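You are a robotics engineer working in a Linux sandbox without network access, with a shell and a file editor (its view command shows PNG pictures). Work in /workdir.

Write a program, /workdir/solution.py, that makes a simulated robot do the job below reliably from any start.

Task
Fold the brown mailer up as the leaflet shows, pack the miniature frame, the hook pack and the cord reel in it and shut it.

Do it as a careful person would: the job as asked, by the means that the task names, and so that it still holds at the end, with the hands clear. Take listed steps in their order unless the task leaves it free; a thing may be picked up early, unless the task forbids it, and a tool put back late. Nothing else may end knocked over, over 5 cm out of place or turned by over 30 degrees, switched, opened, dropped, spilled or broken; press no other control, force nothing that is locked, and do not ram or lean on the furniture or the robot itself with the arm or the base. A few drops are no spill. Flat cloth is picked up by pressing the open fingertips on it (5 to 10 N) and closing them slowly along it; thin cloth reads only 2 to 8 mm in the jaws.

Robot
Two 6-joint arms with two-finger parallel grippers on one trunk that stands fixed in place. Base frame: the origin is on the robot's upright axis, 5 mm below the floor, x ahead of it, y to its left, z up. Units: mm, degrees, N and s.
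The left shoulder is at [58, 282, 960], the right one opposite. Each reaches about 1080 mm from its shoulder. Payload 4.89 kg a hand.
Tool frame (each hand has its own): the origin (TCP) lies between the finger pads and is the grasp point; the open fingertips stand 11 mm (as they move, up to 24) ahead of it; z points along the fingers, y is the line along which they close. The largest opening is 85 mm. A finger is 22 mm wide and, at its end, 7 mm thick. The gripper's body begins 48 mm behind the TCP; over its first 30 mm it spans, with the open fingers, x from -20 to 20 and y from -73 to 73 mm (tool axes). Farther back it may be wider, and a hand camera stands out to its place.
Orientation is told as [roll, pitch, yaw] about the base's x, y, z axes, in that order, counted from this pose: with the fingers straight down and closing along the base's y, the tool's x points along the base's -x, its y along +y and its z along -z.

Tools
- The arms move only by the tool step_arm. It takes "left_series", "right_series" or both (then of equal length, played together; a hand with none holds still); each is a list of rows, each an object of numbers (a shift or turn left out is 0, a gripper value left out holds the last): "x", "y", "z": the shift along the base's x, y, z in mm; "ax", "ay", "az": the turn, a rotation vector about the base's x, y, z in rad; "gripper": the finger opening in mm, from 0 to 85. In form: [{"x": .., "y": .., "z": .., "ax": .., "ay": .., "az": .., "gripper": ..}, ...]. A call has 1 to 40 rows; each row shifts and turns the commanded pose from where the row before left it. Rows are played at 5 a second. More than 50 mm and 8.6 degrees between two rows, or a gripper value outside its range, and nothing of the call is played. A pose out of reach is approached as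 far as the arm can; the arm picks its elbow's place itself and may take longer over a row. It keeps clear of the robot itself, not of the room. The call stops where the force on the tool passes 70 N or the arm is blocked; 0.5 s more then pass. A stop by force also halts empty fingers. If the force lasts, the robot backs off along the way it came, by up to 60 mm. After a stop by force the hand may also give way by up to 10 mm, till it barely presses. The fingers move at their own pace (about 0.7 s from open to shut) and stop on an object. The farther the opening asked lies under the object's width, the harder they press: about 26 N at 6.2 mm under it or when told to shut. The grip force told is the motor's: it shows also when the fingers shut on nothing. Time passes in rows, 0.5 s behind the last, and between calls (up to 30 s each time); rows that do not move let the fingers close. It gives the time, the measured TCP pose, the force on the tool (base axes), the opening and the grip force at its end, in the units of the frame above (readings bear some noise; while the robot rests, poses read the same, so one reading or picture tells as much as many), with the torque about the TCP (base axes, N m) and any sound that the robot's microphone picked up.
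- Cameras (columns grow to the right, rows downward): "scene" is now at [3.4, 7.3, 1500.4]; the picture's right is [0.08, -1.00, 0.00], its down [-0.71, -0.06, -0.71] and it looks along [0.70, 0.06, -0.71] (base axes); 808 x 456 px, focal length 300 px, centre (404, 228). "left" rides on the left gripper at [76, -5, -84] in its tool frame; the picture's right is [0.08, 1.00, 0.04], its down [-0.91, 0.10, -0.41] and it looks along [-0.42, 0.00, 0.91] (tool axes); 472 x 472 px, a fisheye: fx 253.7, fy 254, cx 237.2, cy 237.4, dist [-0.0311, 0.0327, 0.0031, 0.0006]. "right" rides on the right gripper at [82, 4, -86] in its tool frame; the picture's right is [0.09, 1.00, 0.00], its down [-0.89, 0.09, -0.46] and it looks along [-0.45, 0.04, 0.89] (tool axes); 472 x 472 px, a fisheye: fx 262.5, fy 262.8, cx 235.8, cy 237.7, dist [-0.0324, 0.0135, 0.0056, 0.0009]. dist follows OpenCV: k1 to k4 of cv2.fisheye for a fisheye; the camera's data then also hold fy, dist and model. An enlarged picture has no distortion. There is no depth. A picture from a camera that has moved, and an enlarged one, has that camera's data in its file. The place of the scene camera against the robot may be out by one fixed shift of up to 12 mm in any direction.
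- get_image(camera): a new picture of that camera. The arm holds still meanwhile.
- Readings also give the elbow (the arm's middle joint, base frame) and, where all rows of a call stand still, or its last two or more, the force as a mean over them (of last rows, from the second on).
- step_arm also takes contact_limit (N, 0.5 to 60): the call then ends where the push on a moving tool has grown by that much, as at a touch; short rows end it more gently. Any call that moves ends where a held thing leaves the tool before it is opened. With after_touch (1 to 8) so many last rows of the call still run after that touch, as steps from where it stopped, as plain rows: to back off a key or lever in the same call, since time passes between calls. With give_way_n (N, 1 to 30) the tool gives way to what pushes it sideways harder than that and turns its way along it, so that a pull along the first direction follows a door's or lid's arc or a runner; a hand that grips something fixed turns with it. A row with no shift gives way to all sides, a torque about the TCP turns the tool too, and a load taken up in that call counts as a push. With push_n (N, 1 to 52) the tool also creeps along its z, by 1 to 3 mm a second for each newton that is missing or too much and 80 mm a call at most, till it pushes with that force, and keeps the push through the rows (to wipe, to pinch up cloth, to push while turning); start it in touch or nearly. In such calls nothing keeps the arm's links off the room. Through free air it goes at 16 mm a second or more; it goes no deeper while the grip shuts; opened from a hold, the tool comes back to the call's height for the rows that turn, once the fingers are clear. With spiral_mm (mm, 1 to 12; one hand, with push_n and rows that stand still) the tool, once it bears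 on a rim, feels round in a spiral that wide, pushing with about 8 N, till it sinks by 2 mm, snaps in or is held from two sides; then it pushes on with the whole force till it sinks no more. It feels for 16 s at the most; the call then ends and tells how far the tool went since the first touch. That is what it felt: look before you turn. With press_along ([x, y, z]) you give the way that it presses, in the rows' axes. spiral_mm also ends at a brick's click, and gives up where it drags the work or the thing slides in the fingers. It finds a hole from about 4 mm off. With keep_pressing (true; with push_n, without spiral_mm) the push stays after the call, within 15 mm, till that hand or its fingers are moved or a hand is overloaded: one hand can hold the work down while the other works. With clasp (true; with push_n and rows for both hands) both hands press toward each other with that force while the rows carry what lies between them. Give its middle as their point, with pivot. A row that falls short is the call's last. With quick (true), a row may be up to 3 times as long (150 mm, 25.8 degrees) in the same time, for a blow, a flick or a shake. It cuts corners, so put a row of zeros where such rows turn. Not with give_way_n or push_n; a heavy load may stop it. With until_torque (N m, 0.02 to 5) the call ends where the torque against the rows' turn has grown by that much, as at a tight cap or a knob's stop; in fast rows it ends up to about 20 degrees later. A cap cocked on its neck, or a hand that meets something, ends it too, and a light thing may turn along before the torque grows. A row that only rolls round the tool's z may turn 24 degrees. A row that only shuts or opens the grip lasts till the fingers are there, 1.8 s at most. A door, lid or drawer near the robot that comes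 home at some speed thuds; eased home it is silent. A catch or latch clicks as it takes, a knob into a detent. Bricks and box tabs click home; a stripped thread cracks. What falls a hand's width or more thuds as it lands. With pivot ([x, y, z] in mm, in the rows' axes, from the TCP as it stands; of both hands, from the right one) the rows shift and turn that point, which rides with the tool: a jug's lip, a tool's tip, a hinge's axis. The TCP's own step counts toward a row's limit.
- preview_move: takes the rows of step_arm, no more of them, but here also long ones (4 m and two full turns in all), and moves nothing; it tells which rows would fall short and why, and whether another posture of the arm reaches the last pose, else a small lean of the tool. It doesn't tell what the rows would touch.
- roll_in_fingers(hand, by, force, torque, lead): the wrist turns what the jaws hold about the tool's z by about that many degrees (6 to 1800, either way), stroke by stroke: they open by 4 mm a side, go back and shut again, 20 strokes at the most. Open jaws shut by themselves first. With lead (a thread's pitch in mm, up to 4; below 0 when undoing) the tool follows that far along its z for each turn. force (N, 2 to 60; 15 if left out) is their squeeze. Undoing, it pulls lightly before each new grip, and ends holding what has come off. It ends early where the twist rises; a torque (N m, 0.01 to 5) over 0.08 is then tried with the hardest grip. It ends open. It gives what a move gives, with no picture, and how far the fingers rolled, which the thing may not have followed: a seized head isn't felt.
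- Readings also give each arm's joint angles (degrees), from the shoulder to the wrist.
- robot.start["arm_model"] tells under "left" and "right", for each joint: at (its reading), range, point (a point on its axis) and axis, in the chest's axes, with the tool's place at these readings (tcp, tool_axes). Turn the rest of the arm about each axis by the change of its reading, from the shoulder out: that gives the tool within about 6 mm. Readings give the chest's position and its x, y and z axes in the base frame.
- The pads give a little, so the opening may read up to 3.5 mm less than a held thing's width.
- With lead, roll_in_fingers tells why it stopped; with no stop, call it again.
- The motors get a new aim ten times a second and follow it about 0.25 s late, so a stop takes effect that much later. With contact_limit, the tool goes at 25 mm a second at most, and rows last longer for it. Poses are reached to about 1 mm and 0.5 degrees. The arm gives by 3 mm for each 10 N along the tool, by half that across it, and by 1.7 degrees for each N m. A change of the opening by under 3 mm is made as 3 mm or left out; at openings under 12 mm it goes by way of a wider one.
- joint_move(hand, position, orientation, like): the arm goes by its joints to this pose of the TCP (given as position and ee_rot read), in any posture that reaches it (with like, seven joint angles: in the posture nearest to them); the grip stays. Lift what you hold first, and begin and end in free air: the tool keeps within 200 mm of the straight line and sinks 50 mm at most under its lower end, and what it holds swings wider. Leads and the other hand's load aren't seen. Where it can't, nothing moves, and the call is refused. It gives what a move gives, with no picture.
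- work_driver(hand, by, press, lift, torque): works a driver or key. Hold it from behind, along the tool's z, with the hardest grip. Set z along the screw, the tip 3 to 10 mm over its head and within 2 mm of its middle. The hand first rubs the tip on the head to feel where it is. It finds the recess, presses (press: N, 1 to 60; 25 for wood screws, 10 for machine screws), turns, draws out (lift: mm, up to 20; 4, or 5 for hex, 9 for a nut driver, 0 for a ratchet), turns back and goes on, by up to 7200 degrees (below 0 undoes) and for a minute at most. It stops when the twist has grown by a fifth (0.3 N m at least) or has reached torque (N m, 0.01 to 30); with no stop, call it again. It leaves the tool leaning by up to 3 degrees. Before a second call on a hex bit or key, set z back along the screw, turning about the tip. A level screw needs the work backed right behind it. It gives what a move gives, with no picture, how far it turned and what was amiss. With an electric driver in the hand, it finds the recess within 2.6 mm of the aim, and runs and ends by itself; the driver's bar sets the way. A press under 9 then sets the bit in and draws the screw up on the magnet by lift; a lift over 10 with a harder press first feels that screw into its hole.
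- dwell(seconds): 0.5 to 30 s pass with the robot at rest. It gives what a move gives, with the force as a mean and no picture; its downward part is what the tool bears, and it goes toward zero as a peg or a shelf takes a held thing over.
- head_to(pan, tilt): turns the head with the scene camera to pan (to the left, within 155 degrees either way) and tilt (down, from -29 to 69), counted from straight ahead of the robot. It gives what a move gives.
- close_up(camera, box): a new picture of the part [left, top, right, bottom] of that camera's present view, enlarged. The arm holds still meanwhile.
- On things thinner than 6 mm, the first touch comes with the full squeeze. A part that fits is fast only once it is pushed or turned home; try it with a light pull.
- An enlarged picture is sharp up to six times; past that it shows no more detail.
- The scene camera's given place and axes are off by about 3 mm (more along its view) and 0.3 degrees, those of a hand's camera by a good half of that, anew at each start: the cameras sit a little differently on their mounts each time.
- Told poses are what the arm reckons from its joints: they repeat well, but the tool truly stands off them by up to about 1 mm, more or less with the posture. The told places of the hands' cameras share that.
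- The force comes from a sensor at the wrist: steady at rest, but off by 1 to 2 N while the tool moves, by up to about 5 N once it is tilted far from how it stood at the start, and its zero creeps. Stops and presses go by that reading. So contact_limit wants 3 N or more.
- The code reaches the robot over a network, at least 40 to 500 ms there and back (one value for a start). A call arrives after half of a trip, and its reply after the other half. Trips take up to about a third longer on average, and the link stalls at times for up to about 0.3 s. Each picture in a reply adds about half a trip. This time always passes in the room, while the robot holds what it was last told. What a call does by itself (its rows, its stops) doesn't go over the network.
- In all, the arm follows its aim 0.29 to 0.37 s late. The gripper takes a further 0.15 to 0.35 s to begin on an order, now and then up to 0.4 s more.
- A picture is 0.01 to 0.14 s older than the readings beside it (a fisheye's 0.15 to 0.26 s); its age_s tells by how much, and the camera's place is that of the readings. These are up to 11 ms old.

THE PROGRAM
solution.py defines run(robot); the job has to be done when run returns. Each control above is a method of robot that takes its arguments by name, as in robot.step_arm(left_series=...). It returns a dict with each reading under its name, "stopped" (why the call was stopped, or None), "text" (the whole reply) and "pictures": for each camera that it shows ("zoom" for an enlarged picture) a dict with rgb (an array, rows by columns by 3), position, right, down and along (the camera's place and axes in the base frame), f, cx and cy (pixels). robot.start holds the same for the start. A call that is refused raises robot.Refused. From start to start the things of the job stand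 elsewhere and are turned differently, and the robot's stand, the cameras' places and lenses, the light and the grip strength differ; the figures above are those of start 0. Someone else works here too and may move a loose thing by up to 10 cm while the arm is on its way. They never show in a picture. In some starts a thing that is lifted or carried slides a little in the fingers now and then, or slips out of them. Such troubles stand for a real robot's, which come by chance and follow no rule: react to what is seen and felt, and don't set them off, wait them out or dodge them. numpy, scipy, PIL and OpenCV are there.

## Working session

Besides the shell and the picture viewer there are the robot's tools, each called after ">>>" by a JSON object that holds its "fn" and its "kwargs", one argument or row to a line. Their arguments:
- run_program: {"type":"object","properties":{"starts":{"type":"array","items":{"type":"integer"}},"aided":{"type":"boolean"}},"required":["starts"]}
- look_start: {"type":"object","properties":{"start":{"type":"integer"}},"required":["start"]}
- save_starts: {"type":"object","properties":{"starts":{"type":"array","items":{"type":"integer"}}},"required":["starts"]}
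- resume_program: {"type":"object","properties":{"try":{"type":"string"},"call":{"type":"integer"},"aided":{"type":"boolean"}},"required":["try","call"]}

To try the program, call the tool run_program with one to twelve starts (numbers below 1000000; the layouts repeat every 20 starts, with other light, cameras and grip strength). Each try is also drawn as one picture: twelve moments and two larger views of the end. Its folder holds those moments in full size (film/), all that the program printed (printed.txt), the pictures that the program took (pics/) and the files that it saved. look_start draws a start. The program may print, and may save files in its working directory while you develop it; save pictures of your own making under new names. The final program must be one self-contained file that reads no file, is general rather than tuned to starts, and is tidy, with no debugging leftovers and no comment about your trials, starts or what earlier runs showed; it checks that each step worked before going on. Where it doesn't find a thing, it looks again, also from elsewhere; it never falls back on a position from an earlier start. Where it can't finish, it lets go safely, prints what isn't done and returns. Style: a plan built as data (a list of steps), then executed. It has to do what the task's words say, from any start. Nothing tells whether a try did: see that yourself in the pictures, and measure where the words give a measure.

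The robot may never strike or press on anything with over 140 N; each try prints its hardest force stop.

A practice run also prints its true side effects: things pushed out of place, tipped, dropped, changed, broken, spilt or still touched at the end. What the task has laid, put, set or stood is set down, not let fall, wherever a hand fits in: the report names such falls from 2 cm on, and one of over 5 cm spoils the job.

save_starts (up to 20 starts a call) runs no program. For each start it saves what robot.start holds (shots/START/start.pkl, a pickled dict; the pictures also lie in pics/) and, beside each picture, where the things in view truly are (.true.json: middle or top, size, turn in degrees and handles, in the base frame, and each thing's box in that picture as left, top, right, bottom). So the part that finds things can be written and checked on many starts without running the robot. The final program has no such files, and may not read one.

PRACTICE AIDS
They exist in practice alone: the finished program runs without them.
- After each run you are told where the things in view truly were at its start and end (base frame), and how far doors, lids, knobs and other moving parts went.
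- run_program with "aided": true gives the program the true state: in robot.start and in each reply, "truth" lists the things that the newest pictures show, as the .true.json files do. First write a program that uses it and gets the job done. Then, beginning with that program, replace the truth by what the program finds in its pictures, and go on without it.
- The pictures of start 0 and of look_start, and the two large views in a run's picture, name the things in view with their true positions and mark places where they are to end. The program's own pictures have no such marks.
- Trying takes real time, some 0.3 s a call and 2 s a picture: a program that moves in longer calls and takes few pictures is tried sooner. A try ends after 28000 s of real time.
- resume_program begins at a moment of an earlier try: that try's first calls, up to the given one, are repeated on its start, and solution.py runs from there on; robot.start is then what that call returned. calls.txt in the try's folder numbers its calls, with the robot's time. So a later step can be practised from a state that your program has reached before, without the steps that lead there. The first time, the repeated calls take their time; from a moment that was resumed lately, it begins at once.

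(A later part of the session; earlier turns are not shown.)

```bash
cd /workdir && cat src/c_sight.py
```

```text
# The blank, in its own frame: x to its right, y toward the lid, z up from the table.
CARD = 3.0
HALF_X, HALF_Y = 88.2, 56.4
EAR_X, WING_X = 85.0, 77.0
WALL, LID, TUCK = 53.1, 109.5, 49.0
WALL_TOP, INNER = 6.8, 52.0

# A panel lies toward +y of its crease, which is its x axis; the crease has a place and a turn on the parent.
Panel = namedtuple("Panel", "name parent place turn mirror outline")


def even(*half):
    return list(half) + [(-x, y) for x, y in reversed(half)]


def finely(outline, spacing=7.0):
    """An outline as points in the plane z = 0, about that far apart."""
    corners = np.c_[outline, np.zeros(len(outline))]
    return np.vstack([np.linspace(start, end, 1 + int(np.linalg.norm(end - start) / spacing), endpoint=False)
                      for start, end in zip(corners, np.roll(corners, -1, 0))])


def blank():
    wall = even((86.5, 0), (86.5, WALL))
    ear = [(-3, 0), (-3, 54), (-37, 54), (-51.5, 29), (-51.5, 0)]
    wing = [(-2.5, 0), (-4.5, 13), (-12.5, 23), (-25.5, 33), (-48.5, 45), (-88.5, 45), (-102.5, 0)]
    panels = [Panel("floor", None, (0, 0), 0, 1, even((HALF_X, -HALF_Y), (HALF_X, HALF_Y))),
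              Panel("front", "floor", (0, -HALF_Y), 180, -1, wall),
              Panel("back", "floor", (0, HALF_Y), 0, 1, wall),
              Panel("lid", "back", (0, WALL), 0, 1, even((78.5, 0), (78.5, LID))),
              Panel("tuck", "lid", (0, LID), 0, 1, even((73, 0), (73, 30), (67, 43), (54, TUCK)))]
    for side, sign in (("left", -1), ("right", 1)):
        panels += [Panel(side + " front ear", "front", (sign * EAR_X, 0), -90 * sign, sign, ear),
                   Panel(side + " back ear", "back", (sign * EAR_X, 0), -90 * sign, sign, ear),
                   Panel(side + " wing", "lid", (sign * WING_X, 0), -90 * sign, sign, wing),
                   Panel(side + " outer", "floor", (sign * HALF_X, 0), -90 * sign, sign, even((59, 0), (59, WALL))),
                   Panel(side + " top", side + " outer", (0, WALL), 0, 1, even((54, 0), (54, WALL_TOP))),
                   Panel(side + " inner", side + " top", (0, WALL_TOP), 0, 1, even((54, 0), (54, INNER + 1)))]
    return [panel._replace(outline=finely(panel.outline)) for panel in panels]


PANELS = blank()


def slab(frame, outline, heights):
    """The outline at several heights: together they cover the solid in a picture."""
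    return [frame.point(outline + (0, 0, height)) for height in heights]


def standing(state):
    return Frame((state["x"], state["y"], state["z"]), spin("z", state["yaw"]))


def place_of(frame):
    return dict(x=frame.origin[0], y=frame.origin[1], yaw=np.degrees(np.arctan2(frame.axes[1, 0], frame.axes[0, 0])))


def mailer_shape(state):
    """The mailer's faces for a state: its place, and the angles of the creases that are bent."""
    frames, faces = {None: standing(state).moved((0, 0, CARD / 2))}, []
    for panel in PANELS:
        crease = frames[panel.parent].moved((*panel.place, 0), panel.turn).side(panel.mirror)
        frames[panel.name] = Frame(crease.origin, crease.axes @ spin("x", state.get(panel.name, 0)))
        faces += slab(frames[panel.name], panel.outline, (-CARD / 2, CARD / 2))
    return faces


def climb(score, state, steps, halvings):
    """Changes the named values by their steps, then by ever smaller ones, as long as the score rises."""
    best = score(state)
    for scale in 0.5 ** np.arange(halvings + 1):
        for _ in range(12):
            before = best
            for name, step in steps.items():
                for change in (step * scale, -step * scale):
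                    trial = {**state, name: state.get(name, 0) + change}
                    value = score(trial)
                    if value > best:
                        state, best = trial, value
                        break
            if best == before:
                break
    return state


def tint_of(rgb):
    """Log ratios red to green and green to blue: they stay the same in light and shade."""
    logs = np.log(cv2.GaussianBlur(rgb.astype(np.float32), (0, 0), 1.0) + 2)
    return logs[..., :2] - logs[..., 1:]


def ramp(values, zero, one):
    return np.clip((values - zero) / (one - zero), 0, 1)


def sample(layer, pixels):
    return cv2.remap(layer.astype(np.float32), pixels.astype(np.float32), None, cv2.INTER_LINEAR)


class View:
    """A picture with its camera, and how much each pixel looks like card or like the table.

    Colours are judged against the table's tint or, while that is not known, against the picture's usual one.
    """

    def __init__(self, picture, green, error):
        self.picture, self.rgb = picture, np.asarray(picture["rgb"])
        self.correct(error)
        self.tint = tint_of(self.rgb)
        self.bright = cv2.GaussianBlur(self.rgb.max(2).astype(np.float32), (0, 0), 1.0)
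        green = np.median(self.tint[self.bright > 40], 0) if green is None else green
        self.red, self.yellow = np.moveaxis(self.tint - green, 2, 0)
        self.lit = ramp(self.bright, 18, 36)
        self.card = self.lit * ramp(self.red + self.yellow, 0.2, 0.32) * ramp(self.yellow, 0.65, 0.5) * ramp(self.yellow, 0, 0.06)
        self.table = (self.lit * ramp(self.red - self.yellow / 2, 0.12, 0.07) * ramp(abs(self.yellow), 0.2, 0.12)
                      * ramp(self.red, -0.25, -0.15) * (1 - self.card))
        self.blue = self.lit * ramp(self.yellow, -0.2, -0.36)

    def correct(self, error):
        """Shifts the camera along its own axes (mm) and turns it about them (degrees)."""
        told = np.column_stack([self.picture[name] for name in ("right", "down", "along")])
        self.position = self.picture["position"] + told @ error[:3]
        self.axes = told @ cv2.Rodrigues(np.radians(vec(*error[3:])))[0]

    def pixels(self, points):
        picture = self.picture
        x, y, z = ((points - self.position) @ self.axes).T
        if picture.get("model") == "fisheye":
            radius = np.maximum(np.hypot(x, y), 1e-6)
            angle = np.minimum(np.arctan2(radius, z), 1.6)
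            scale = angle * np.polyval([*picture["dist"][::-1], 1], angle ** 2) / radius
        else:
            scale = 1 / np.maximum(z, 1)
        return np.c_[picture["f"] * x * scale + picture["cx"], picture.get("fy", picture["f"]) * y * scale + picture["cy"]]

    def pixel_size(self, points):
        return np.linalg.norm(points - self.position, axis=-1) / self.picture["f"]

    def cover(self, faces):
        """The mask of the pixels that these faces cover."""
        mask = np.zeros(self.rgb.shape[:2], np.uint8)
        corners = np.round(self.pixels(np.vstack(faces)) * 16).astype(np.int32)
        for face in np.split(corners, np.cumsum([len(face) for face in faces])[:-1]):
            cv2.fillPoly(mask, [face], 1, shift=4)
        return mask

    def from_above(self, layer, grid):
        """A layer of the picture at a grid of points in the room."""
        return sample(layer, self.pixels(grid.reshape(-1, 3)).reshape(*grid.shape[:2], 2))

    def edges(self, faces, inside, outside, reach):
        """The faces' points that lie on their outline, its normals there, and where the picture shows the edge."""
        points = np.vstack(faces)
        at = self.pixels(points)
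        along = self.pixels(points + np.vstack([np.roll(face, -1, 0) - np.roll(face, 1, 0) for face in faces]) / 50) - at
        normal = along[:, ::-1] * (1, -1) / np.linalg.norm(along, axis=1, keepdims=True).clip(1e-9)
        covered = sample(self.cover(faces), at[:, None] + vec(-5, -1.7, 1.7, 5)[:, None] * normal[:, None])
        outward = covered @ (1, 1, -1, -1)
        normal *= np.sign(outward)[:, None]
        offsets = np.arange(-reach - 3, reach + 4)
        lines = at[:, None] + offsets[:, None] * normal[:, None]
        colours = sample(self.rgb, lines)
        likeness = sample(inside, lines)[:, :-6] * sample(outside, lines)[:, 6:]
        best = (likeness * np.linalg.norm(colours[:, 4:-2] - colours[:, 2:-4], axis=2)).argmax(1)
        across = colours[np.arange(len(at))[:, None], best[:, None] + np.arange(7)]
        contrast = across[:, 0] - across[:, 6]
        shares = ((across - across[:, 6:]) * contrast[:, None]).sum(2) / (contrast ** 2).sum(1, keepdims=True).clip(1)
        found = at + (offsets[best] + shares.clip(0, 1).sum(1) - 0.5)[:, None] * normal
        seen = np.flatnonzero((abs(outward) > 1.7) & (likeness[np.arange(len(at)), best] > 0.4))
        return seen, normal[seen], found[seen]


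def grid_on(frame, xs, ys):
    x, y = np.meshgrid(xs, ys)
    return frame.point(np.stack([x, y, 0 * x], -1))


def table_tint(view, mailer):
    """The tint of the table top round the flat blank's lid."""
    grid = grid_on(standing(mailer), np.arange(-220, 221, 4), np.arange(70, 300, 4))
    bare = view.lit * (1 - view.card) * (1 - view.cover(mailer_shape(mailer)))
    tints = view.from_above(view.tint, grid)[view.from_above(bare, grid) > 0.9]
    return np.median(tints[tints[:, 0] <= np.percentile(tints[:, 0], 70)], 0)


def fit_mailer(views, state, steps, halvings, guesses=()):
    """The state whose outline holds the most card and the least table, and the share of card within it."""
    layers = [(view.card - view.table - 0.25 * view.lit * (1 - view.card - view.table)).astype(np.float32) for view in views]

    def score(trial):
        faces = mailer_shape(trial)
        return sum(float((layer * view.cover(faces)).sum()) for view, layer in zip(views, layers))
    state = climb(score, max(({**state, **guess} for guess in ({}, *guesses)), key=score), steps, halvings)
    masks = [view.cover(mailer_shape(state)) for view in views]
    card = sum((view.card * mask).sum() for view, mask in zip(views, masks))
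    table = sum((view.table * mask).sum() for view, mask in zip(views, masks))
    return state, card / max(card + table, 0.25 * sum(mask.sum() for mask in masks), 1)


def evidence(views, state, other):
    """From -1 to 1, how much the pictures speak for one state where its outline differs from the other's."""
    differences = [view.cover(mailer_shape(state)).astype(int) - view.cover(mailer_shape(other)) for view in views]
    favour = sum(((view.card - view.table) * difference).sum() for view, difference in zip(views, differences))
    return favour / max(sum(abs(difference).sum() for difference in differences), 1500)


def fit_edges(views, layers, shape, state, spreads):
    """Changes the named values, each by about its spread at most, till the shape's outline lies on the edges seen."""
    def changed(changes):
        return {**state, **{name: state.get(name, 0) + change * spread for (name, spread), change in zip(spreads.items(), changes)}}

    def misfit(changes):
        points = np.vstack(shape(changed(changes)))
        gaps = np.concatenate([((view.pixels(points[seen]) - found) * normal).sum(1) * view.pixel_size(points[seen])
                               for view, (seen, normal, found) in zip(views, marks)])
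        return np.r_[gaps / np.sqrt(1 + (gaps / leeway) ** 2) / 2.5, changes]
    changes = np.zeros(len(spreads))
    for reach, leeway in ((10, 6.0), (6, 3.0), (4, 2.0)):
        faces = shape(changed(changes))
        marks = [view.edges(faces, *layers(view), reach) for view in views]
        changes = least_squares(misfit, changes, max_nfev=8).x
    shape(changed(changes))
    return changed(changes)


def card_layers(view):
    return view.card, np.maximum(view.table, ramp(view.bright, 50, 65) * ramp(view.yellow, -0.03, -0.1))


def fit_cameras(views, state):
    """The blank's state, and how each camera sits off its told place, from {camera: views} of it."""
    def errors(trial):
        return {camera: [trial.get((camera, index), 0) for index in range(6)] for camera in views}

    def shape(trial):
        for camera, error in errors(trial).items():
            for view in views[camera]:
                view.correct(error)
        return mailer_shape(trial)
    spreads = {(camera, index): spread for camera in views
               for index, spread in enumerate([1.8] * 3 + [0.2] * 3 if camera in HANDS else [8] * 3 + [0.3] * 3)}
    fitted = fit_edges(sum(views.values(), []), card_layers, shape, state, {"x": 10, "y": 10, "yaw": 3, **spreads})
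    return {name: fitted[name] for name in state}, errors(fitted)


def find_blank(view, height):
    """Searches the room in front of the robot for the flat blank."""
    cell, half = 6.0, 50
    grid = grid_on(Frame((0, 0, height), np.eye(3)), np.arange(-50, 1300, cell), np.arange(-850, 850, cell))
    layer = view.from_above(2 * view.card - view.lit, grid)
    matches = []
    for yaw in range(-180, 180, 5):
        shape = np.zeros((2 * half + 1, 2 * half + 1), np.float32)
        for face in mailer_shape(dict(x=half * cell, y=half * cell, z=0, yaw=yaw)):
            cv2.fillPoly(shape, [np.round(face[:, :2] / cell).astype(np.int32)], 1)
        pattern = 2 * shape - cv2.dilate(shape, np.ones((13, 13)))
        _, value, _, (column, row) = cv2.minMaxLoc(cv2.matchTemplate(layer, pattern, cv2.TM_CCORR))
        matches.append((value, *grid[row + half, column + half], yaw))
    state = dict(zip(("x", "y", "z", "yaw"), max(matches)[1:]))
    return fit_mailer([view], state, dict(x=8, y=8, yaw=3), 3)


def find_corner(view, mailer):
    """The frame at the table's corner nearest the mailer's front left: x along the front edge, y into the top."""
    cell, half = 2.0, 250
    marks = cell * np.arange(half, -half - 1, -1)
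    bare = 1 - cv2.dilate(view.cover(mailer_shape(mailer)), np.ones((5, 5)))
    layers = view.from_above(np.dstack([bare * view.table, bare * (1 - view.table)]), grid_on(standing(mailer), marks, marks))
    corners = []
    for turn in np.arange(-45, 45, 0.5):
        turned = cv2.warpAffine(layers, cv2.getRotationMatrix2D((half, half), turn, 1), layers.shape[:2])
        edges = sum((np.roll(turned[..., 0], 2, axis) * np.roll(turned[..., 1], -2, axis)).cumsum(1 - axis) for axis in (0, 1))
        _, value, _, (column, row) = cv2.minMaxLoc(edges[half:, half:])
        corners.append((value, turn, -cell * column, -cell * row))
    _, turn, x, y = max(corners)
    return standing(mailer).moved(turn=turn).moved((x, y, 0))


def sheet(*corners):
    """A four-sided face in space, as points along its edges."""
    corners = vec(*corners)
    return np.linspace(corners, np.roll(corners, -1, 0), 40, endpoint=False, axis=1).reshape(-1, 3)


def table_top(view, corner):
    return view.cover([corner.point(sheet((6, 6, 0), (1100, 6, 0), (1100, 590, 0), (6, 590, 0)))])


def leaflet_shape(state):
    """The leaflet's wedge, from the middle of its foot."""
    return [standing(state).point(sheet((-210, 0, 0), (210, 0, 0), (210, deep, high), (-210, deep, high)))
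            for deep, high in ((135, 265), (190, 265), (190, 170), (190, 80), (190, 0))]


def case_shape(state):
    """The white box frame that stands by, and the bars of its open glass door."""
    body = [sheet((-118, -134, high), (118, -134, high), (118, 134, high), (-118, 134, high)) for high in (0, 18, 36, 54)]
    bars = [sheet((x, y, 54), (x + 22, y, 54), (x + 22, y + 69, 312), (x, y + 69, 312)) for x in (-118, 96) for y in (134, 148)]
    return [standing(state).point(face * state["size"]) for face in body + bars]


def find_obstacles(view, corner):
    """The faces of the leaflet, the wall behind it and the box frame."""
    layer = table_top(view, corner) * (1 - 2 * view.table - 1.5 * view.card)

    def fit(shape, guesses, steps):
        def score(trial):
            return (layer * view.cover(shape(trial))).sum() if abs(trial["size"] - 1) < 0.09 else -np.inf
        return max((climb(score, {**place_of(guess), "z": corner.origin[2], "size": 1}, steps, 2) for guess in guesses), key=score)
    leaflet = fit(leaflet_shape, [corner.moved((250, 450, 0))], dict(x=20, y=20))
    grid = grid_on(corner, np.arange(150, 1000, 10.0), np.arange(20, 420, 10.0))
    lining = cv2.blur(view.from_above(view.blue, grid), (17, 17), borderType=cv2.BORDER_CONSTANT)
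    middle = Frame(grid.reshape(-1, 3)[lining.argmax()], corner.axes)
    case = fit(case_shape, [middle.moved(turn=turn) for turn in range(-60, 61, 30)], dict(x=16, y=16, yaw=8, size=0.04))
    door = standing(case).point(sheet((-118, 141, 54), (118, 141, 54), (118, 210, 312), (-118, 210, 312)) * case["size"])
    wall = standing(leaflet).point(sheet((-600, 190, 0), (800, 190, 0), (800, 190, 700), (-600, 190, 700)))
    return leaflet_shape(leaflet) + case_shape(case) + [door, wall]


# The things to pack: rough length, width and height, and whether they are round.
Kind = namedtuple("Kind", "length width height round")
ITEMS = {"miniature frame": Kind(74, 54, 17, False), "hook pack": Kind(48, 34, 17, False), "cord reel": Kind(40, 40, 18, True)}


def item_outline(name, state, margin=0.0):
    if ITEMS[name].round:
        return (state["width"] / 2 + margin) * np.array([(cos(angle), sin(angle), 0) for angle in range(0, 360, 8)])
    return finely(even((1, -1), (1, 1)), 0.13) * (state["length"] / 2 + margin, state["width"] / 2 + margin, 0)


def item_shape(name, state, margin=0.0):
    return slab(standing(state), item_outline(name, state, margin), np.linspace(0, ITEMS[name].height, 5))


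def spot_item(view, name, grid, clear, coloured):
    """The place in a grid that looks most like the item's top with table round it, and how much it does."""
    kind, cell, half = ITEMS[name], np.linalg.norm(grid[0, 1] - grid[0, 0]), 24
    yellow, blue = view.lit * ramp(view.yellow, 0.45, 0.7), view.blue
    other = view.lit * np.clip(1 - view.table - view.card - yellow, 0, 1)
    rim, middle = {"miniature frame": (other - blue, 1 - view.card - yellow), "hook pack": (yellow, yellow),
                   "cord reel": (1.5 * blue, other - blue / 2)}[name]
    layers = (clear * middle, rim, view.table + view.card / 2) if coloured else (1 - view.table, view.lit - view.table, view.table)
    layers = [view.from_above(layer, grid + (0, 0, kind.height)) for layer in layers]
    matches = []
    for yaw in [0] if kind.round else range(0, 180, 10):
        masks = np.zeros((4, 2 * half + 1, 2 * half + 1), np.float32)
        for mask, margin in zip(masks, (-7, -1, 5, 14)):
            outline = item_outline(name, kind._asdict(), margin) @ spin("z", yaw)[:2].T
            cv2.fillPoly(mask, [np.round(16 * (outline / cell + half)).astype(np.int32)], 1, shift=4)
        zones = masks[0], masks[1] - masks[0], masks[3] - masks[2]
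        shares = [cv2.matchTemplate(layer, zone / zone.sum(), cv2.TM_CCORR).clip(0, 1) for layer, zone in zip(layers, zones)]
        _, value, _, (column, row) = cv2.minMaxLoc(shares[0] * shares[1] ** 2 * shares[2] ** (1 if coloured else 6))
        matches.append((value, *grid[row + half, column + half], yaw))
    value, *place = max(matches)
    return dict(zip(("x", "y", "z", "yaw"), place), length=kind.length, width=kind.width), value


def fit_item(view, name, spotted, mailer, clear):
    """The place, turn and size whose outline holds the most that is neither the table nor the mailer."""
    near_mailer = cv2.dilate(view.cover(mailer_shape(mailer)), np.ones((15, 15)))
    layer = clear * (view.lit - 2 * view.table - 2 * view.card * near_mailer).astype(np.float32)
    kind = ITEMS[name]

    def score(trial):
        stretch = max(abs(trial["length"] / kind.length - 1), abs(trial["width"] / kind.width - 1))
        if stretch > 0.14 or np.hypot(trial["x"] - spotted["x"], trial["y"] - spotted["y"]) > 18:
            return -np.inf
        return float((layer * view.cover(item_shape(name, trial, 1))).sum())
    if kind.round:
        return climb(score, spotted, dict(x=3, y=3, width=2), 3)
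    state = max((climb(score, {**spotted, "yaw": spotted["yaw"] + turn}, dict(x=3, y=3, yaw=10), 2) for turn in (0, 45, 90, 135)), key=score)
    return climb(score, state, dict(x=2, y=2, yaw=4, length=2, width=2), 3)
```

```bash
cd /workdir && cat src/d_folds.py
```

```text
def chain(lengths, angles, offset=CARD / 2):
    """The end of hinged panels that lie toward -y of a crease along x, offset toward their outside."""
    point, slope = vec(0, 0, CARD / 2), 0.0
    for length, angle in zip(lengths, angles):
        slope += angle
        point += length * vec(0, -cos(slope), sin(slope))
    return point - offset * vec(0, sin(slope), cos(slope))


class Scoop:
    """Poses that bring a corner of the outer finger's pad to a flap, in the frame of its crease."""

    def __init__(self, crease, camera):
        self.crease, self.camera = crease, camera

    def __call__(self, point, roll, lean, yaw=0.0, grip=OPEN, corner=-11.0):
        turn = spin("x", lean) @ spin("y", roll) @ spin("z", yaw)
        return self.crease.pose(point - turn @ vec(corner, -grip / 2, 0), turn @ tool_axes(self.camera), grip)


def shifted(pose, shift):
    return pose._replace(tip=pose.tip + shift)


def raised(pose, height):
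    return shifted(pose, vec(0, 0, height))


def backed(pose, distance):
    return shifted(pose, -distance * pose.axes[:, 2])


def along_arc(frame, distance, turn):
    return frame.moved((distance * sin(turn / 2), -distance * cos(turn / 2), 0), turn)


def pushers(frames, stances, gap=0.0, height=0.0):
    """Both hands' poses behind the blank; a stance is a point on its rear edges and the hand's inward lean."""
    return {hand: [frame.side(side).pose((x, y + 11 + gap, height + 8 * abs(sin(lean))), tool_axes(270, lean, 180)) for frame in frames]
            for hand, side, ((x, y), lean) in zip(HANDS, (-1, 1), stances)}


OTHER = {"left": "right", "right": "left"}
HOME = dict(x=0.0, y=0.0, z=0.0, yaw=0.0)
REST_CAMERA = 255

# How a hand keeps the mailer still.
Hold = namedtuple("Hold", "way hand arguments", defaults=((),))
# What the other hand does meanwhile, and the crease angles that this leaves. Afterwards its camera, turned to the
# bearing "look", must not show the angles of a miss, and the measured creases must have their least angles.
Step = namedtuple("Step", "goal hold hand action arguments leaves miss least look", defaults=({}, {}, {}, REST_CAMERA))


class Folder:
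    """The moves that hold and fold the mailer, laid out in its own frame."""

    def __init__(self, rig):
        self.rig, self.held = rig, None
        self.mailer = dict(HOME)

    def own(self, hand):
        """The mailer's frame, mirrored so that +x is the side of this hand."""
        return standing(self.mailer).side(1 if hand == "right" else -1)

    def go(self, hand, path, **options):
        stopped = self.rig.move({hand: path}, **options)
        if stopped and ("contact_limit" not in options or "left the tool" in stopped or "reach" in stopped):
            raise Trouble(stopped)
        return stopped

    def rest_pose(self, hand, camera=REST_CAMERA):
        return self.own(hand).pose((165, 20 * sin(camera) - 20, 175), tool_axes(camera, 10, 0), self.rig.aim[hand].grip)

    def feel(self, hand, direction, force, distance):
        """Goes on in small steps till that force opposes the hand, friction from below aside; returns the force."""
        unloaded = self.rig.force(hand)
        for _ in np.arange(0, distance, 1.2):
            self.go(hand, shifted(self.rig.aim[hand], 1.2 * direction), settle=3)
            load = self.rig.force(hand) - unloaded
            if -load @ direction - max(load[2], 0) * (direction[2] >= 0) > force:
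                return -load @ direction
        raise Trouble("nothing was felt where the card should be")

    def expect(self, condition, complaint):
        if not condition:
            raise Trouble(complaint)

    def expect_width(self, hand, least, most):
        width = self.rig.width(hand)
        self.expect(least <= width <= most, f"the {hand} jaws read {width:.0f} mm, not {least:.0f} to {most:.0f}")

    def press(self, hand, force, path=None, settle=7, **options):
        self.go(hand, path or self.rig.aim[hand], settle=settle, push_n=force, press_along=[0, 0, -1], **options)

    def perform(self, step):
        getattr(self, step.action)(step.hand, *step.arguments)
        self.go(step.hand, self.rest_pose(step.hand, step.look))
        self.mailer.update(step.leaves)

    def change_hold(self, hold):
        """Lets go of another hold and takes this one; tells whether it is new."""
        if hold == self.held:
            return False
        if self.held:
            self.release(self.held)
        self.held = hold
        if hold:
            getattr(self, hold.way)(hold.hand, *hold.arguments)
        return True

    def release(self, hold):
        self.held = None
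        self.press(hold.hand, 2)
        if hold.way.startswith("pinch"):
            clear = raised(self.rig.aim[hold.hand], 2.5)
            self.go(hold.hand, [clear] + [clear._replace(grip=14)] * 4 + [raised(clear, 8)._replace(grip=40)], settle=3)
        self.lift_off(hold.hand)
        self.go(hold.hand, self.rest_pose(hold.hand))

    def lift_off(self, hand, height=100):
        self.go(hand, raised(self.rig.aim[hand], height), step=25)
        self.rig.aim[hand] = self.rig.pose(hand, self.rig.aim[hand].grip)

    def recheck(self, leeway=20):
        """Makes sure that the mailer is where it is thought to be; this needs cameras."""

    def hover(self, hand, pose):
        """Goes to a pose from which the mailer is about to be taken."""
        self.go(hand, pose)
        self.recheck()

    def go_both(self, paths, **options):
        stopped = self.rig.move(paths, **options)
        self.expect(not stopped, stopped)

    def shove(self, distance, turn, stances):
        """Pushes the flat blank forward along an arc, with a fingertip on each side."""
        start = standing(self.mailer)
        end = along_arc(start, distance, turn)
        self.go_both(pushers([start], stances, 4, 100))
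        self.go_both(pushers([start], stances, 4, 25))
        self.recheck()
        start = standing(self.mailer)
        self.go_both(pushers([start], stances, 4, 5), contact_limit=8)
        paths = pushers([along_arc(start, share * distance, share * turn) for share in np.linspace(0, 1, 6)], stances)
        for hand, path in paths.items():
            bearing = self.feel(hand, vec(0, 0, -1), 2, 12)
            paths[hand] = [raised(pose, self.rig.aim[hand].tip[2] - pose.tip[2] + (bearing - 5) / 3) for pose in path]
        self.go_both(paths, step=5, settle=2)
        self.go_both(pushers([end], stances, 6, 0))
        self.mailer.update(place_of(end))
        self.go_both(pushers([end], stances, 6, 100))
        self.go_both({hand: self.rest_pose(hand) for hand in HANDS})
        self.recheck(10)

    def press_floor(self, hand, tip, axes):
        self.hover(hand, raised(self.own(hand).pose(tip, axes), 100))
        self.go(hand, self.own(hand).pose(tip, axes))
        self.press(hand, 12, settle=4)
        self.press(hand, 35, keep_pressing=True)

    def press_floor_front(self, hand):
        self.press_floor(hand, (0, -25, 9), tool_axes(0, 32, 270))

    def press_floor_side(self, hand):
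        self.press_floor(hand, (30, 8, 9), tool_axes(270, 20, 0))

    def handle(self, hand, tilt=0.0):
        pivot = self.own(hand).moved((HALF_X, 0, 0))
        pivot = Frame(pivot.origin, pivot.axes @ spin("y", tilt))
        return pivot.pose((39 - HALF_X, -HALF_Y, 8), tool_axes(0, 18, 0))

    def pinch_front(self, hand, place):
        self.hover(hand, raised(self.handle(hand), 100)._replace(grip=54))
        self.go(hand, self.handle(hand)._replace(grip=54))
        self.go(hand, self.handle(hand), settle=4)
        self.expect_width(hand, 1.5, 6)
        self.mailer.update(place, front=90)
        self.go(hand, self.handle(hand), step=10, turn=4)
        self.press(hand, 30, keep_pressing=True)

    def lid_slope(self):
        """How far the lid leans toward the front from upright."""
        return self.mailer["back"] + self.mailer.get("lid", -20) - 90

    def lid_crease(self, hand):
        """The lid's crease, with the upright lid at 90 degrees and +x toward this hand's side."""
        return self.own(hand).moved((0, HALF_Y, WALL), 180).side(-1)

    def on_tuck(self, hand, lid, tuck, depth, across=0.0, lean=0.0, grip=0.0):
        point = chain((LID, TUCK - depth), (90 + lid, tuck), 0) + (across, 0, 0)
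        return self.lid_crease(hand).pose(point, spin("x", -lid - tuck) @ tool_axes(0, lean, 0), grip)

    def astride_tuck(self, hand, depth, across):
        """Comes down over the tuck's edge and shuts the fingers that deep on the card."""
        lid = self.lid_slope()
        self.go(hand, [raised(self.rest_pose(hand), 80), self.on_tuck(hand, lid, -lid, -35, across, 15, OPEN),
                       self.on_tuck(hand, lid, 10, 30, across, 15, OPEN)])
        self.go(hand, [self.on_tuck(hand, lid, 0, reach, across, 15, 14) for reach in (30, 30, 30, 30, depth)], step=12)
        self.go(hand, self.on_tuck(hand, lid, 0, depth, across, 15), settle=3)
        self.expect_width(hand, 1.5, 6)

    def pinch_lid(self, hand):
        self.hover(hand, self.rest_pose(hand))
        self.astride_tuck(hand, 62, -20)
        self.press(hand, 8, keep_pressing=True)

    def press_side(self, hand):
        pose = vec(86, 0, WALL + CARD + 4) + 20 * vec(cos(38), 0, -sin(38)), tool_axes(270, 38, 0), 40
        self.hover(hand, backed(self.own(hand).pose(*pose), 80))
        self.go(hand, self.own(hand).pose(*pose))
        self.press(hand, 25, keep_pressing=True)

    def lift_tuck(self, hand, crease):
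        """Presses a pad against the tuck's edge and rolls it up; returns the scoop for the edge as felt."""
        length = WALL + LID + TUCK
        above = Scoop(crease, 0)(vec(0, -length - 6, 4), 0, 3, -5)
        self.go(hand, [raised(above, 90), above], settle=3)
        bearing = self.feel(hand, vec(0, 0, -1), 1.5, 10)
        self.go(hand, shifted(self.rig.aim[hand], crease.axes @ vec(0, 2, bearing / 2.5)), settle=3)
        push = self.feel(hand, crease.axes[:, 1], 2.5, 14)
        scoop = Scoop(Frame(crease.point((0, -6 - (push - 3.5) / 2, 4)) + self.rig.aim[hand].tip - above.tip, crease.axes), 0)
        stages = [(3.4, 0, 6, 3, -5), (6.7, 0, 16, 6, -4), (10, 0.8, 25, 10, -2), (16, 1.2, 25, 15, 0), (25, 2, 25, 20, 0)]
        self.go(hand, [scoop(chain([length + give], [np.degrees(np.arcsin(lift / length))]), *turn)
                       for lift, give, *turn in stages], turn=4)
        return scoop

    def raise_back(self, hand):
        rig = self.rig
        crease = self.own(hand).side(-1).moved((0, HALF_Y, 0), 180)
        scoop = self.lift_tuck(hand, crease)
        self.go(hand, [scoop(chain((WALL, LID, TUCK + 2), (min(10, 0.7 * lid), lid, 4)), 25, min(40, 20 + lid / 2))
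                       for lid in (10, 20, 30, 40, 50)], step=15)
        self.go(hand, [scoop(chain((WALL, LID, TUCK - depth), (10, 50, 2)), roll, 40, grip=grip)
                       for roll, depth, grip in ((12, 10, OPEN), (0, 20, OPEN), (0, 20, 60), (0, 20, 35), (0, 20, 15), (0, 20, 0))],
                step=8, settle=4)
        self.expect_width(hand, 1.5, 6)
        outward = rig.aim[hand].tip - crease.point((0, 0, CARD / 2))
        self.feel(hand, outward / np.linalg.norm(outward), 5, 18)
        _, y, z = crease.local(rig.aim[hand].tip)
        slope = np.degrees(np.arctan2(z - CARD / 2, -y))

        def carried(angle, slack=-2):
            return crease.pose(chain([np.hypot(y, z - CARD / 2) - slack], [angle], 0) + (11, 0, 0),
                               spin("x", 90 - min(angle, 98)) @ tool_axes(0))
        self.go(hand, [carried(angle) for angle in np.linspace(slope, 112, 8)], step=15, settle=18, holding=True)
        self.go(hand, [carried(angle, 3) for angle in (98, 85)], step=20)
        free = carried(85, 3)._replace(grip=50)
        self.go(hand, [free, free, free, backed(free, 70)], step=20)
        self.go(hand, self.beside_lid(hand))

    def beside_lid(self, hand):
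        return self.own(hand).pose((170, 40, 250), tool_axes(340))

    def set_back(self, hand):
        """Pushes the lid on from behind, then bends the back wall far over, so that it springs back to upright."""
        crease = self.own(hand).side(-1).moved((0, HALF_Y, 0), 180)

        def behind(angle, radius, lean=30):
            return crease.pose(chain([radius], [angle], CARD / 2 + 8 * min(1, abs(150 - angle) / 50)), spin("x", lean) @ tool_axes(0))
        start = min(self.mailer["back"] + 0.75 * self.mailer.get("lid", 0) - 16, 55)
        self.go(hand, [self.beside_lid(hand), raised(behind(start, 225, 10), 60), behind(start, 225, 15), behind(start, 190, 22)])
        self.go(hand, [behind(angle, 190) for angle in (60, 72, 85, 100)] + [behind(100, 42)], step=15)
        self.go(hand, [behind(angle, 42) for angle in np.linspace(112, 170, 6)], step=5, settle=25)
        self.go(hand, [behind(120, 42), behind(90, 42, 35), behind(75, 42, 35), behind(70, 120, 25), behind(70, 260, 10)], step=25)
        self.go(hand, self.beside_lid(hand))

    def raise_front(self, hand, camera):
        scoop = Scoop(self.own(hand).moved((26, -HALF_Y, 0)), camera)

        def on_edge(angle, radius):
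            return backed(scoop(chain([radius], [angle]), 0, 27, grip=60, corner=0), -14)

        def on_face(angle, offset=CARD / 2):
            return scoop(chain([38], [angle], offset), 0, 30, grip=60, corner=0)
        self.go(hand, [raised(on_edge(0, WALL + 15), 100), on_edge(0, WALL + 15)])
        self.go(hand, [on_edge(angle, WALL - 2) for angle in (0, 15, 30, 45, 60)], step=6)
        self.go(hand, [on_face(angle) for angle in np.linspace(75, 142, 5)], step=6, settle=20)
        self.go(hand, [on_face(110), on_face(85), on_face(70, 8), backed(on_face(70, 8), 70)], step=20)

    def fold_ear(self, hand, end):
        side = self.own(hand)
        hinge = Frame(side.point((EAR_X, HALF_Y * end, 0)), side.axes @ np.diag([1.0, -end, 1.0]))
        axes = tool_axes(270, 40, 12) if end < 0 else tool_axes(90, 42, 30)

        def beside(angle, radius, height):
            normal = vec(sin(angle), -cos(angle), 0)
            offset = 11 * abs(normal @ axes[:, 0]) + 9 * abs(normal @ axes[:, 1]) + CARD / 2
            return hinge.pose(vec(radius * cos(angle), radius * sin(angle), height) + offset * normal, axes)
        halfway = self.rest_pose(hand, 300 + 40 * end)
        self.go(hand, [halfway, hinge.pose((80, 50, 85), axes), hinge.pose((80, -55, 70), axes), hinge.pose((38, -55, 30), axes)])
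        stages = [(-25, 48, 28), (0, 48, 28), (20, 47, 24), (40, 45, 19), (60, 43, 14), (80, 42, 11), (100, 42, 11), (120, 42, 11), (140, 42, 11), (165, 42, 11)]
        self.go(hand, [beside(*stage) for stage in stages], step=8, settle=25)
        self.go(hand, [beside(145, 40, 11), beside(125, 37, 11), beside(100, 35, 11), raised(beside(95, 35, 11), 70)], step=15)
        self.go(hand, halfway)

    def square_back(self, hand):
        side = self.own(hand)
        axes = tool_axes(270, 40, 0)
        self.go(hand, [side.pose(tip, axes) for tip in ((160, 0, 105), (160, 120, 105), (112, 120, 105))])
        self.go(hand, [side.pose(tip, axes) for tip in ((112, 70, 105), (112, 95, 105), (160, 95, 105))], step=10)

    def raise_side(self, hand):
        holder = OTHER[hand]
        scoop = Scoop(self.own(hand).moved((HALF_X, 11, 0), 90).side(-1), 0)
        length = WALL + WALL_TOP + INNER
        outside, under = (scoop(vec(0, -reach, 12), 0, 45) for reach in (length + 20, length - 14))
        self.go(hand, [raised(outside, 90), outside])
        self.press(holder, 2)
        self.go(holder, raised(self.handle(holder, 7), 2), turn=2)
        self.go(hand, under)
        self.go(holder, raised(self.handle(holder), -1), turn=2)
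        self.press(holder, 30, keep_pressing=True)
        self.go(hand, [scoop(chain([length - 12], [angle], CARD / 2 + 10 * max(0, 1 - angle / 35)), 0, 45)
                       for angle in (15, 25, 35, 45, 55)], step=15)
        self.go(hand, [scoop(chain([radius], [angle]), 0, 42)
                       for angle, radius in ((72, 90), (85, 70), (90, 44), (93, 44))], step=12, settle=20)
        self.go(hand, [scoop(chain([radius], [angle]), 0, 42) for angle, radius in ((85, 70), (70, 100), (60, 125), (60, 140))], step=20)

    def roll_side(self, hand):
        crease = self.own(hand).moved((HALF_X, 0, 0), 90).side(-1)

        def inner_pad(outer, top, inner, radius, lean, grip, offset=CARD / 2):
            point = chain((WALL, WALL_TOP, radius), (outer, top, inner), offset)
            return crease.pose(point - spin("x", lean) @ vec(0, grip / 2, 0), spin("x", lean) @ tool_axes(0), grip)
        start = inner_pad(42, 5, 0, 40, 40, 0, 12)
        self.go(hand, [raised(start, 70), start])
        stages = [(70, 8, 5, 40, 40, 0, 9), (85, 20, 10, 38, 30, 0, 9), (88, 40, 15, 36, 20, 50, 7), (88, 65, 20, 34, 15, 58, 3),
                  (90, 80, 30, 34, 10, 52), (90, 85, 40, 34, 6, 43), (90, 90, 52, 36, -3, 36)]
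        self.go(hand, [inner_pad(*stage) for stage in stages for _ in range(3)], step=8)
        self.seat_tabs(hand)

    def seat_tabs(self, hand):
        """Squeezes the double wall and rocks the jaws, which lifts the tabs over the floor and lets them into their slots."""
        side = self.own(hand)

        def astride(lean, gap, grip=0, depth=32):
            rim = vec(HALF_X + CARD / 2, 0, WALL + CARD)
            return side.pose(rim + spin("y", -lean) @ vec(-gap / 2, 0, -depth), tool_axes(270, lean, 180), grip)
        clicks = self.rig.clicks
        self.go(hand, astride(11, 36, 36), step=4, turn=3)
        for lean in (11, 7, 3, 0):
            self.go(hand, astride(lean, 13 + 0.8 * lean), step=3, turn=2, settle=3)
            if self.rig.width(hand) < 10.5 + 32 * sin(lean):
                break
        for lean in (14, 18, 22):
            self.go(hand, astride(lean, 9 + 0.62 * lean, depth=32 + lean / 4), step=3, turn=3, settle=2)
        self.go(hand, [astride(22, 24, 38)] * 3 + [astride(0, 10, 38)])
        top = side.pose((EAR_X - 2, 0, WALL + CARD + 4), tool_axes(270))
        self.go(hand, [raised(top, 8)._replace(grip=38), raised(top, 8)], settle=2)
        self.go(hand, top)
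        self.press(hand, 25, settle=12)
        self.lift_off(hand)
        self.expect(self.rig.clicks > clicks, "the tabs did not click home")

    def fold_wing(self, hand):
        crease = self.lid_crease(hand)
        lid = Frame(crease.point((WING_X, 0, CARD / 2)), crease.axes @ spin("x", -self.lid_slope()))
        axes = spin("x", -10) @ tool_axes(90, 45, 25)

        def beside(angle, gap=0.0):
            normal = vec(sin(angle), -cos(angle), 0)
            offset = 11 * abs(normal @ axes[:, 0]) + 9 * abs(normal @ axes[:, 1]) + CARD / 2 + gap
            return lid.pose(vec(36 * cos(angle), 36 * sin(angle), 66) + offset * normal, axes)
        self.go(hand, [self.rest_pose(hand, 320), lid.pose((90, 40, 80), axes), lid.pose((85, -28, 70), axes), beside(0, 14)])
        self.go(hand, [beside(angle) for angle in np.linspace(0, 161, 9)], step=8, settle=25)
        self.go(hand, [beside(140), beside(110), beside(80), beside(70, 40)], step=15)
        self.go(hand, self.rest_pose(hand, 320))

    def fold_tuck(self, hand):
        self.astride_tuck(hand, 41, 15)

        def bent(share):
            return self.on_tuck(hand, self.lid_slope() * (1 - share) - 60 * share, 112 * share, 41, 15, 15)
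        self.go(hand, [bent(share) for share in np.linspace(0.1, 1, 10)], step=10, settle=22, holding=True)
        self.go(hand, [bent(share) for share in (0.85, 0.7, 0.55)], step=15)
        free = self.rig.aim[hand]._replace(grip=50)
        self.go(hand, [free, free, free, backed(free, 70), raised(backed(free, 70), 30)], step=20)

    def shut_lid(self, hand):
        crease = self.lid_crease(hand)

        def on_lid(lid, lean, grip=0.0, offset=CARD / 2):
            turn = spin("x", lean)
            return crease.pose(chain([LID - 25], [90 + lid], offset) + turn @ vec(0, grip / 2, 0), turn @ tool_axes(0), grip)

        def astride(lid, tuck):
            _, y, z = chain((LID, 20), (90 + lid, tuck)) - chain([LID - 25], [90 + lid], 4)
            return on_lid(lid, np.degrees(np.arctan2(z, y)), np.hypot(y, z), 4)
        start = shifted(on_lid(-55, 15, 0, 14), -45 * crease.axes[:, 1])
        self.go(hand, [self.beside_lid(hand), raised(start, 140), start])
        self.go(hand, [on_lid(-25, 40, 0, 10), on_lid(0, 40, 0, 9)], step=12)
        self.go(hand, [on_lid(lid, 38, 0, CARD / 2 + 8 * abs(sin(52 - lid))) for lid in (15, 30, 45, 58)], step=8)
        self.go(hand, [on_lid(58, 38, grip, 3) for grip in (14, 14, 28, 28, 42, 42)])
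        for lid, tuck in ((58, 60), (58, 85), (58, 102), (58, 118), (66, 118), (75, 116)):
            self.go(hand, astride(lid, tuck), step=6, turn=4, settle=2)
        for lid, lean, grip in ((76, 10, 40), (80, 0, 50), (85, 0, 50), (90, 0, 50), (92, 0, 50)):
            self.go(hand, on_lid(lid, -lean, grip), step=5, settle=2)
        self.expect(self.rig.pose(hand, 50).tip[2] < on_lid(86, 0).tip[2], "something keeps the lid from going down")
        self.go(hand, [raised(self.rig.aim[hand], 70), self.rest_pose(hand)])
        self.change_hold(None)
```

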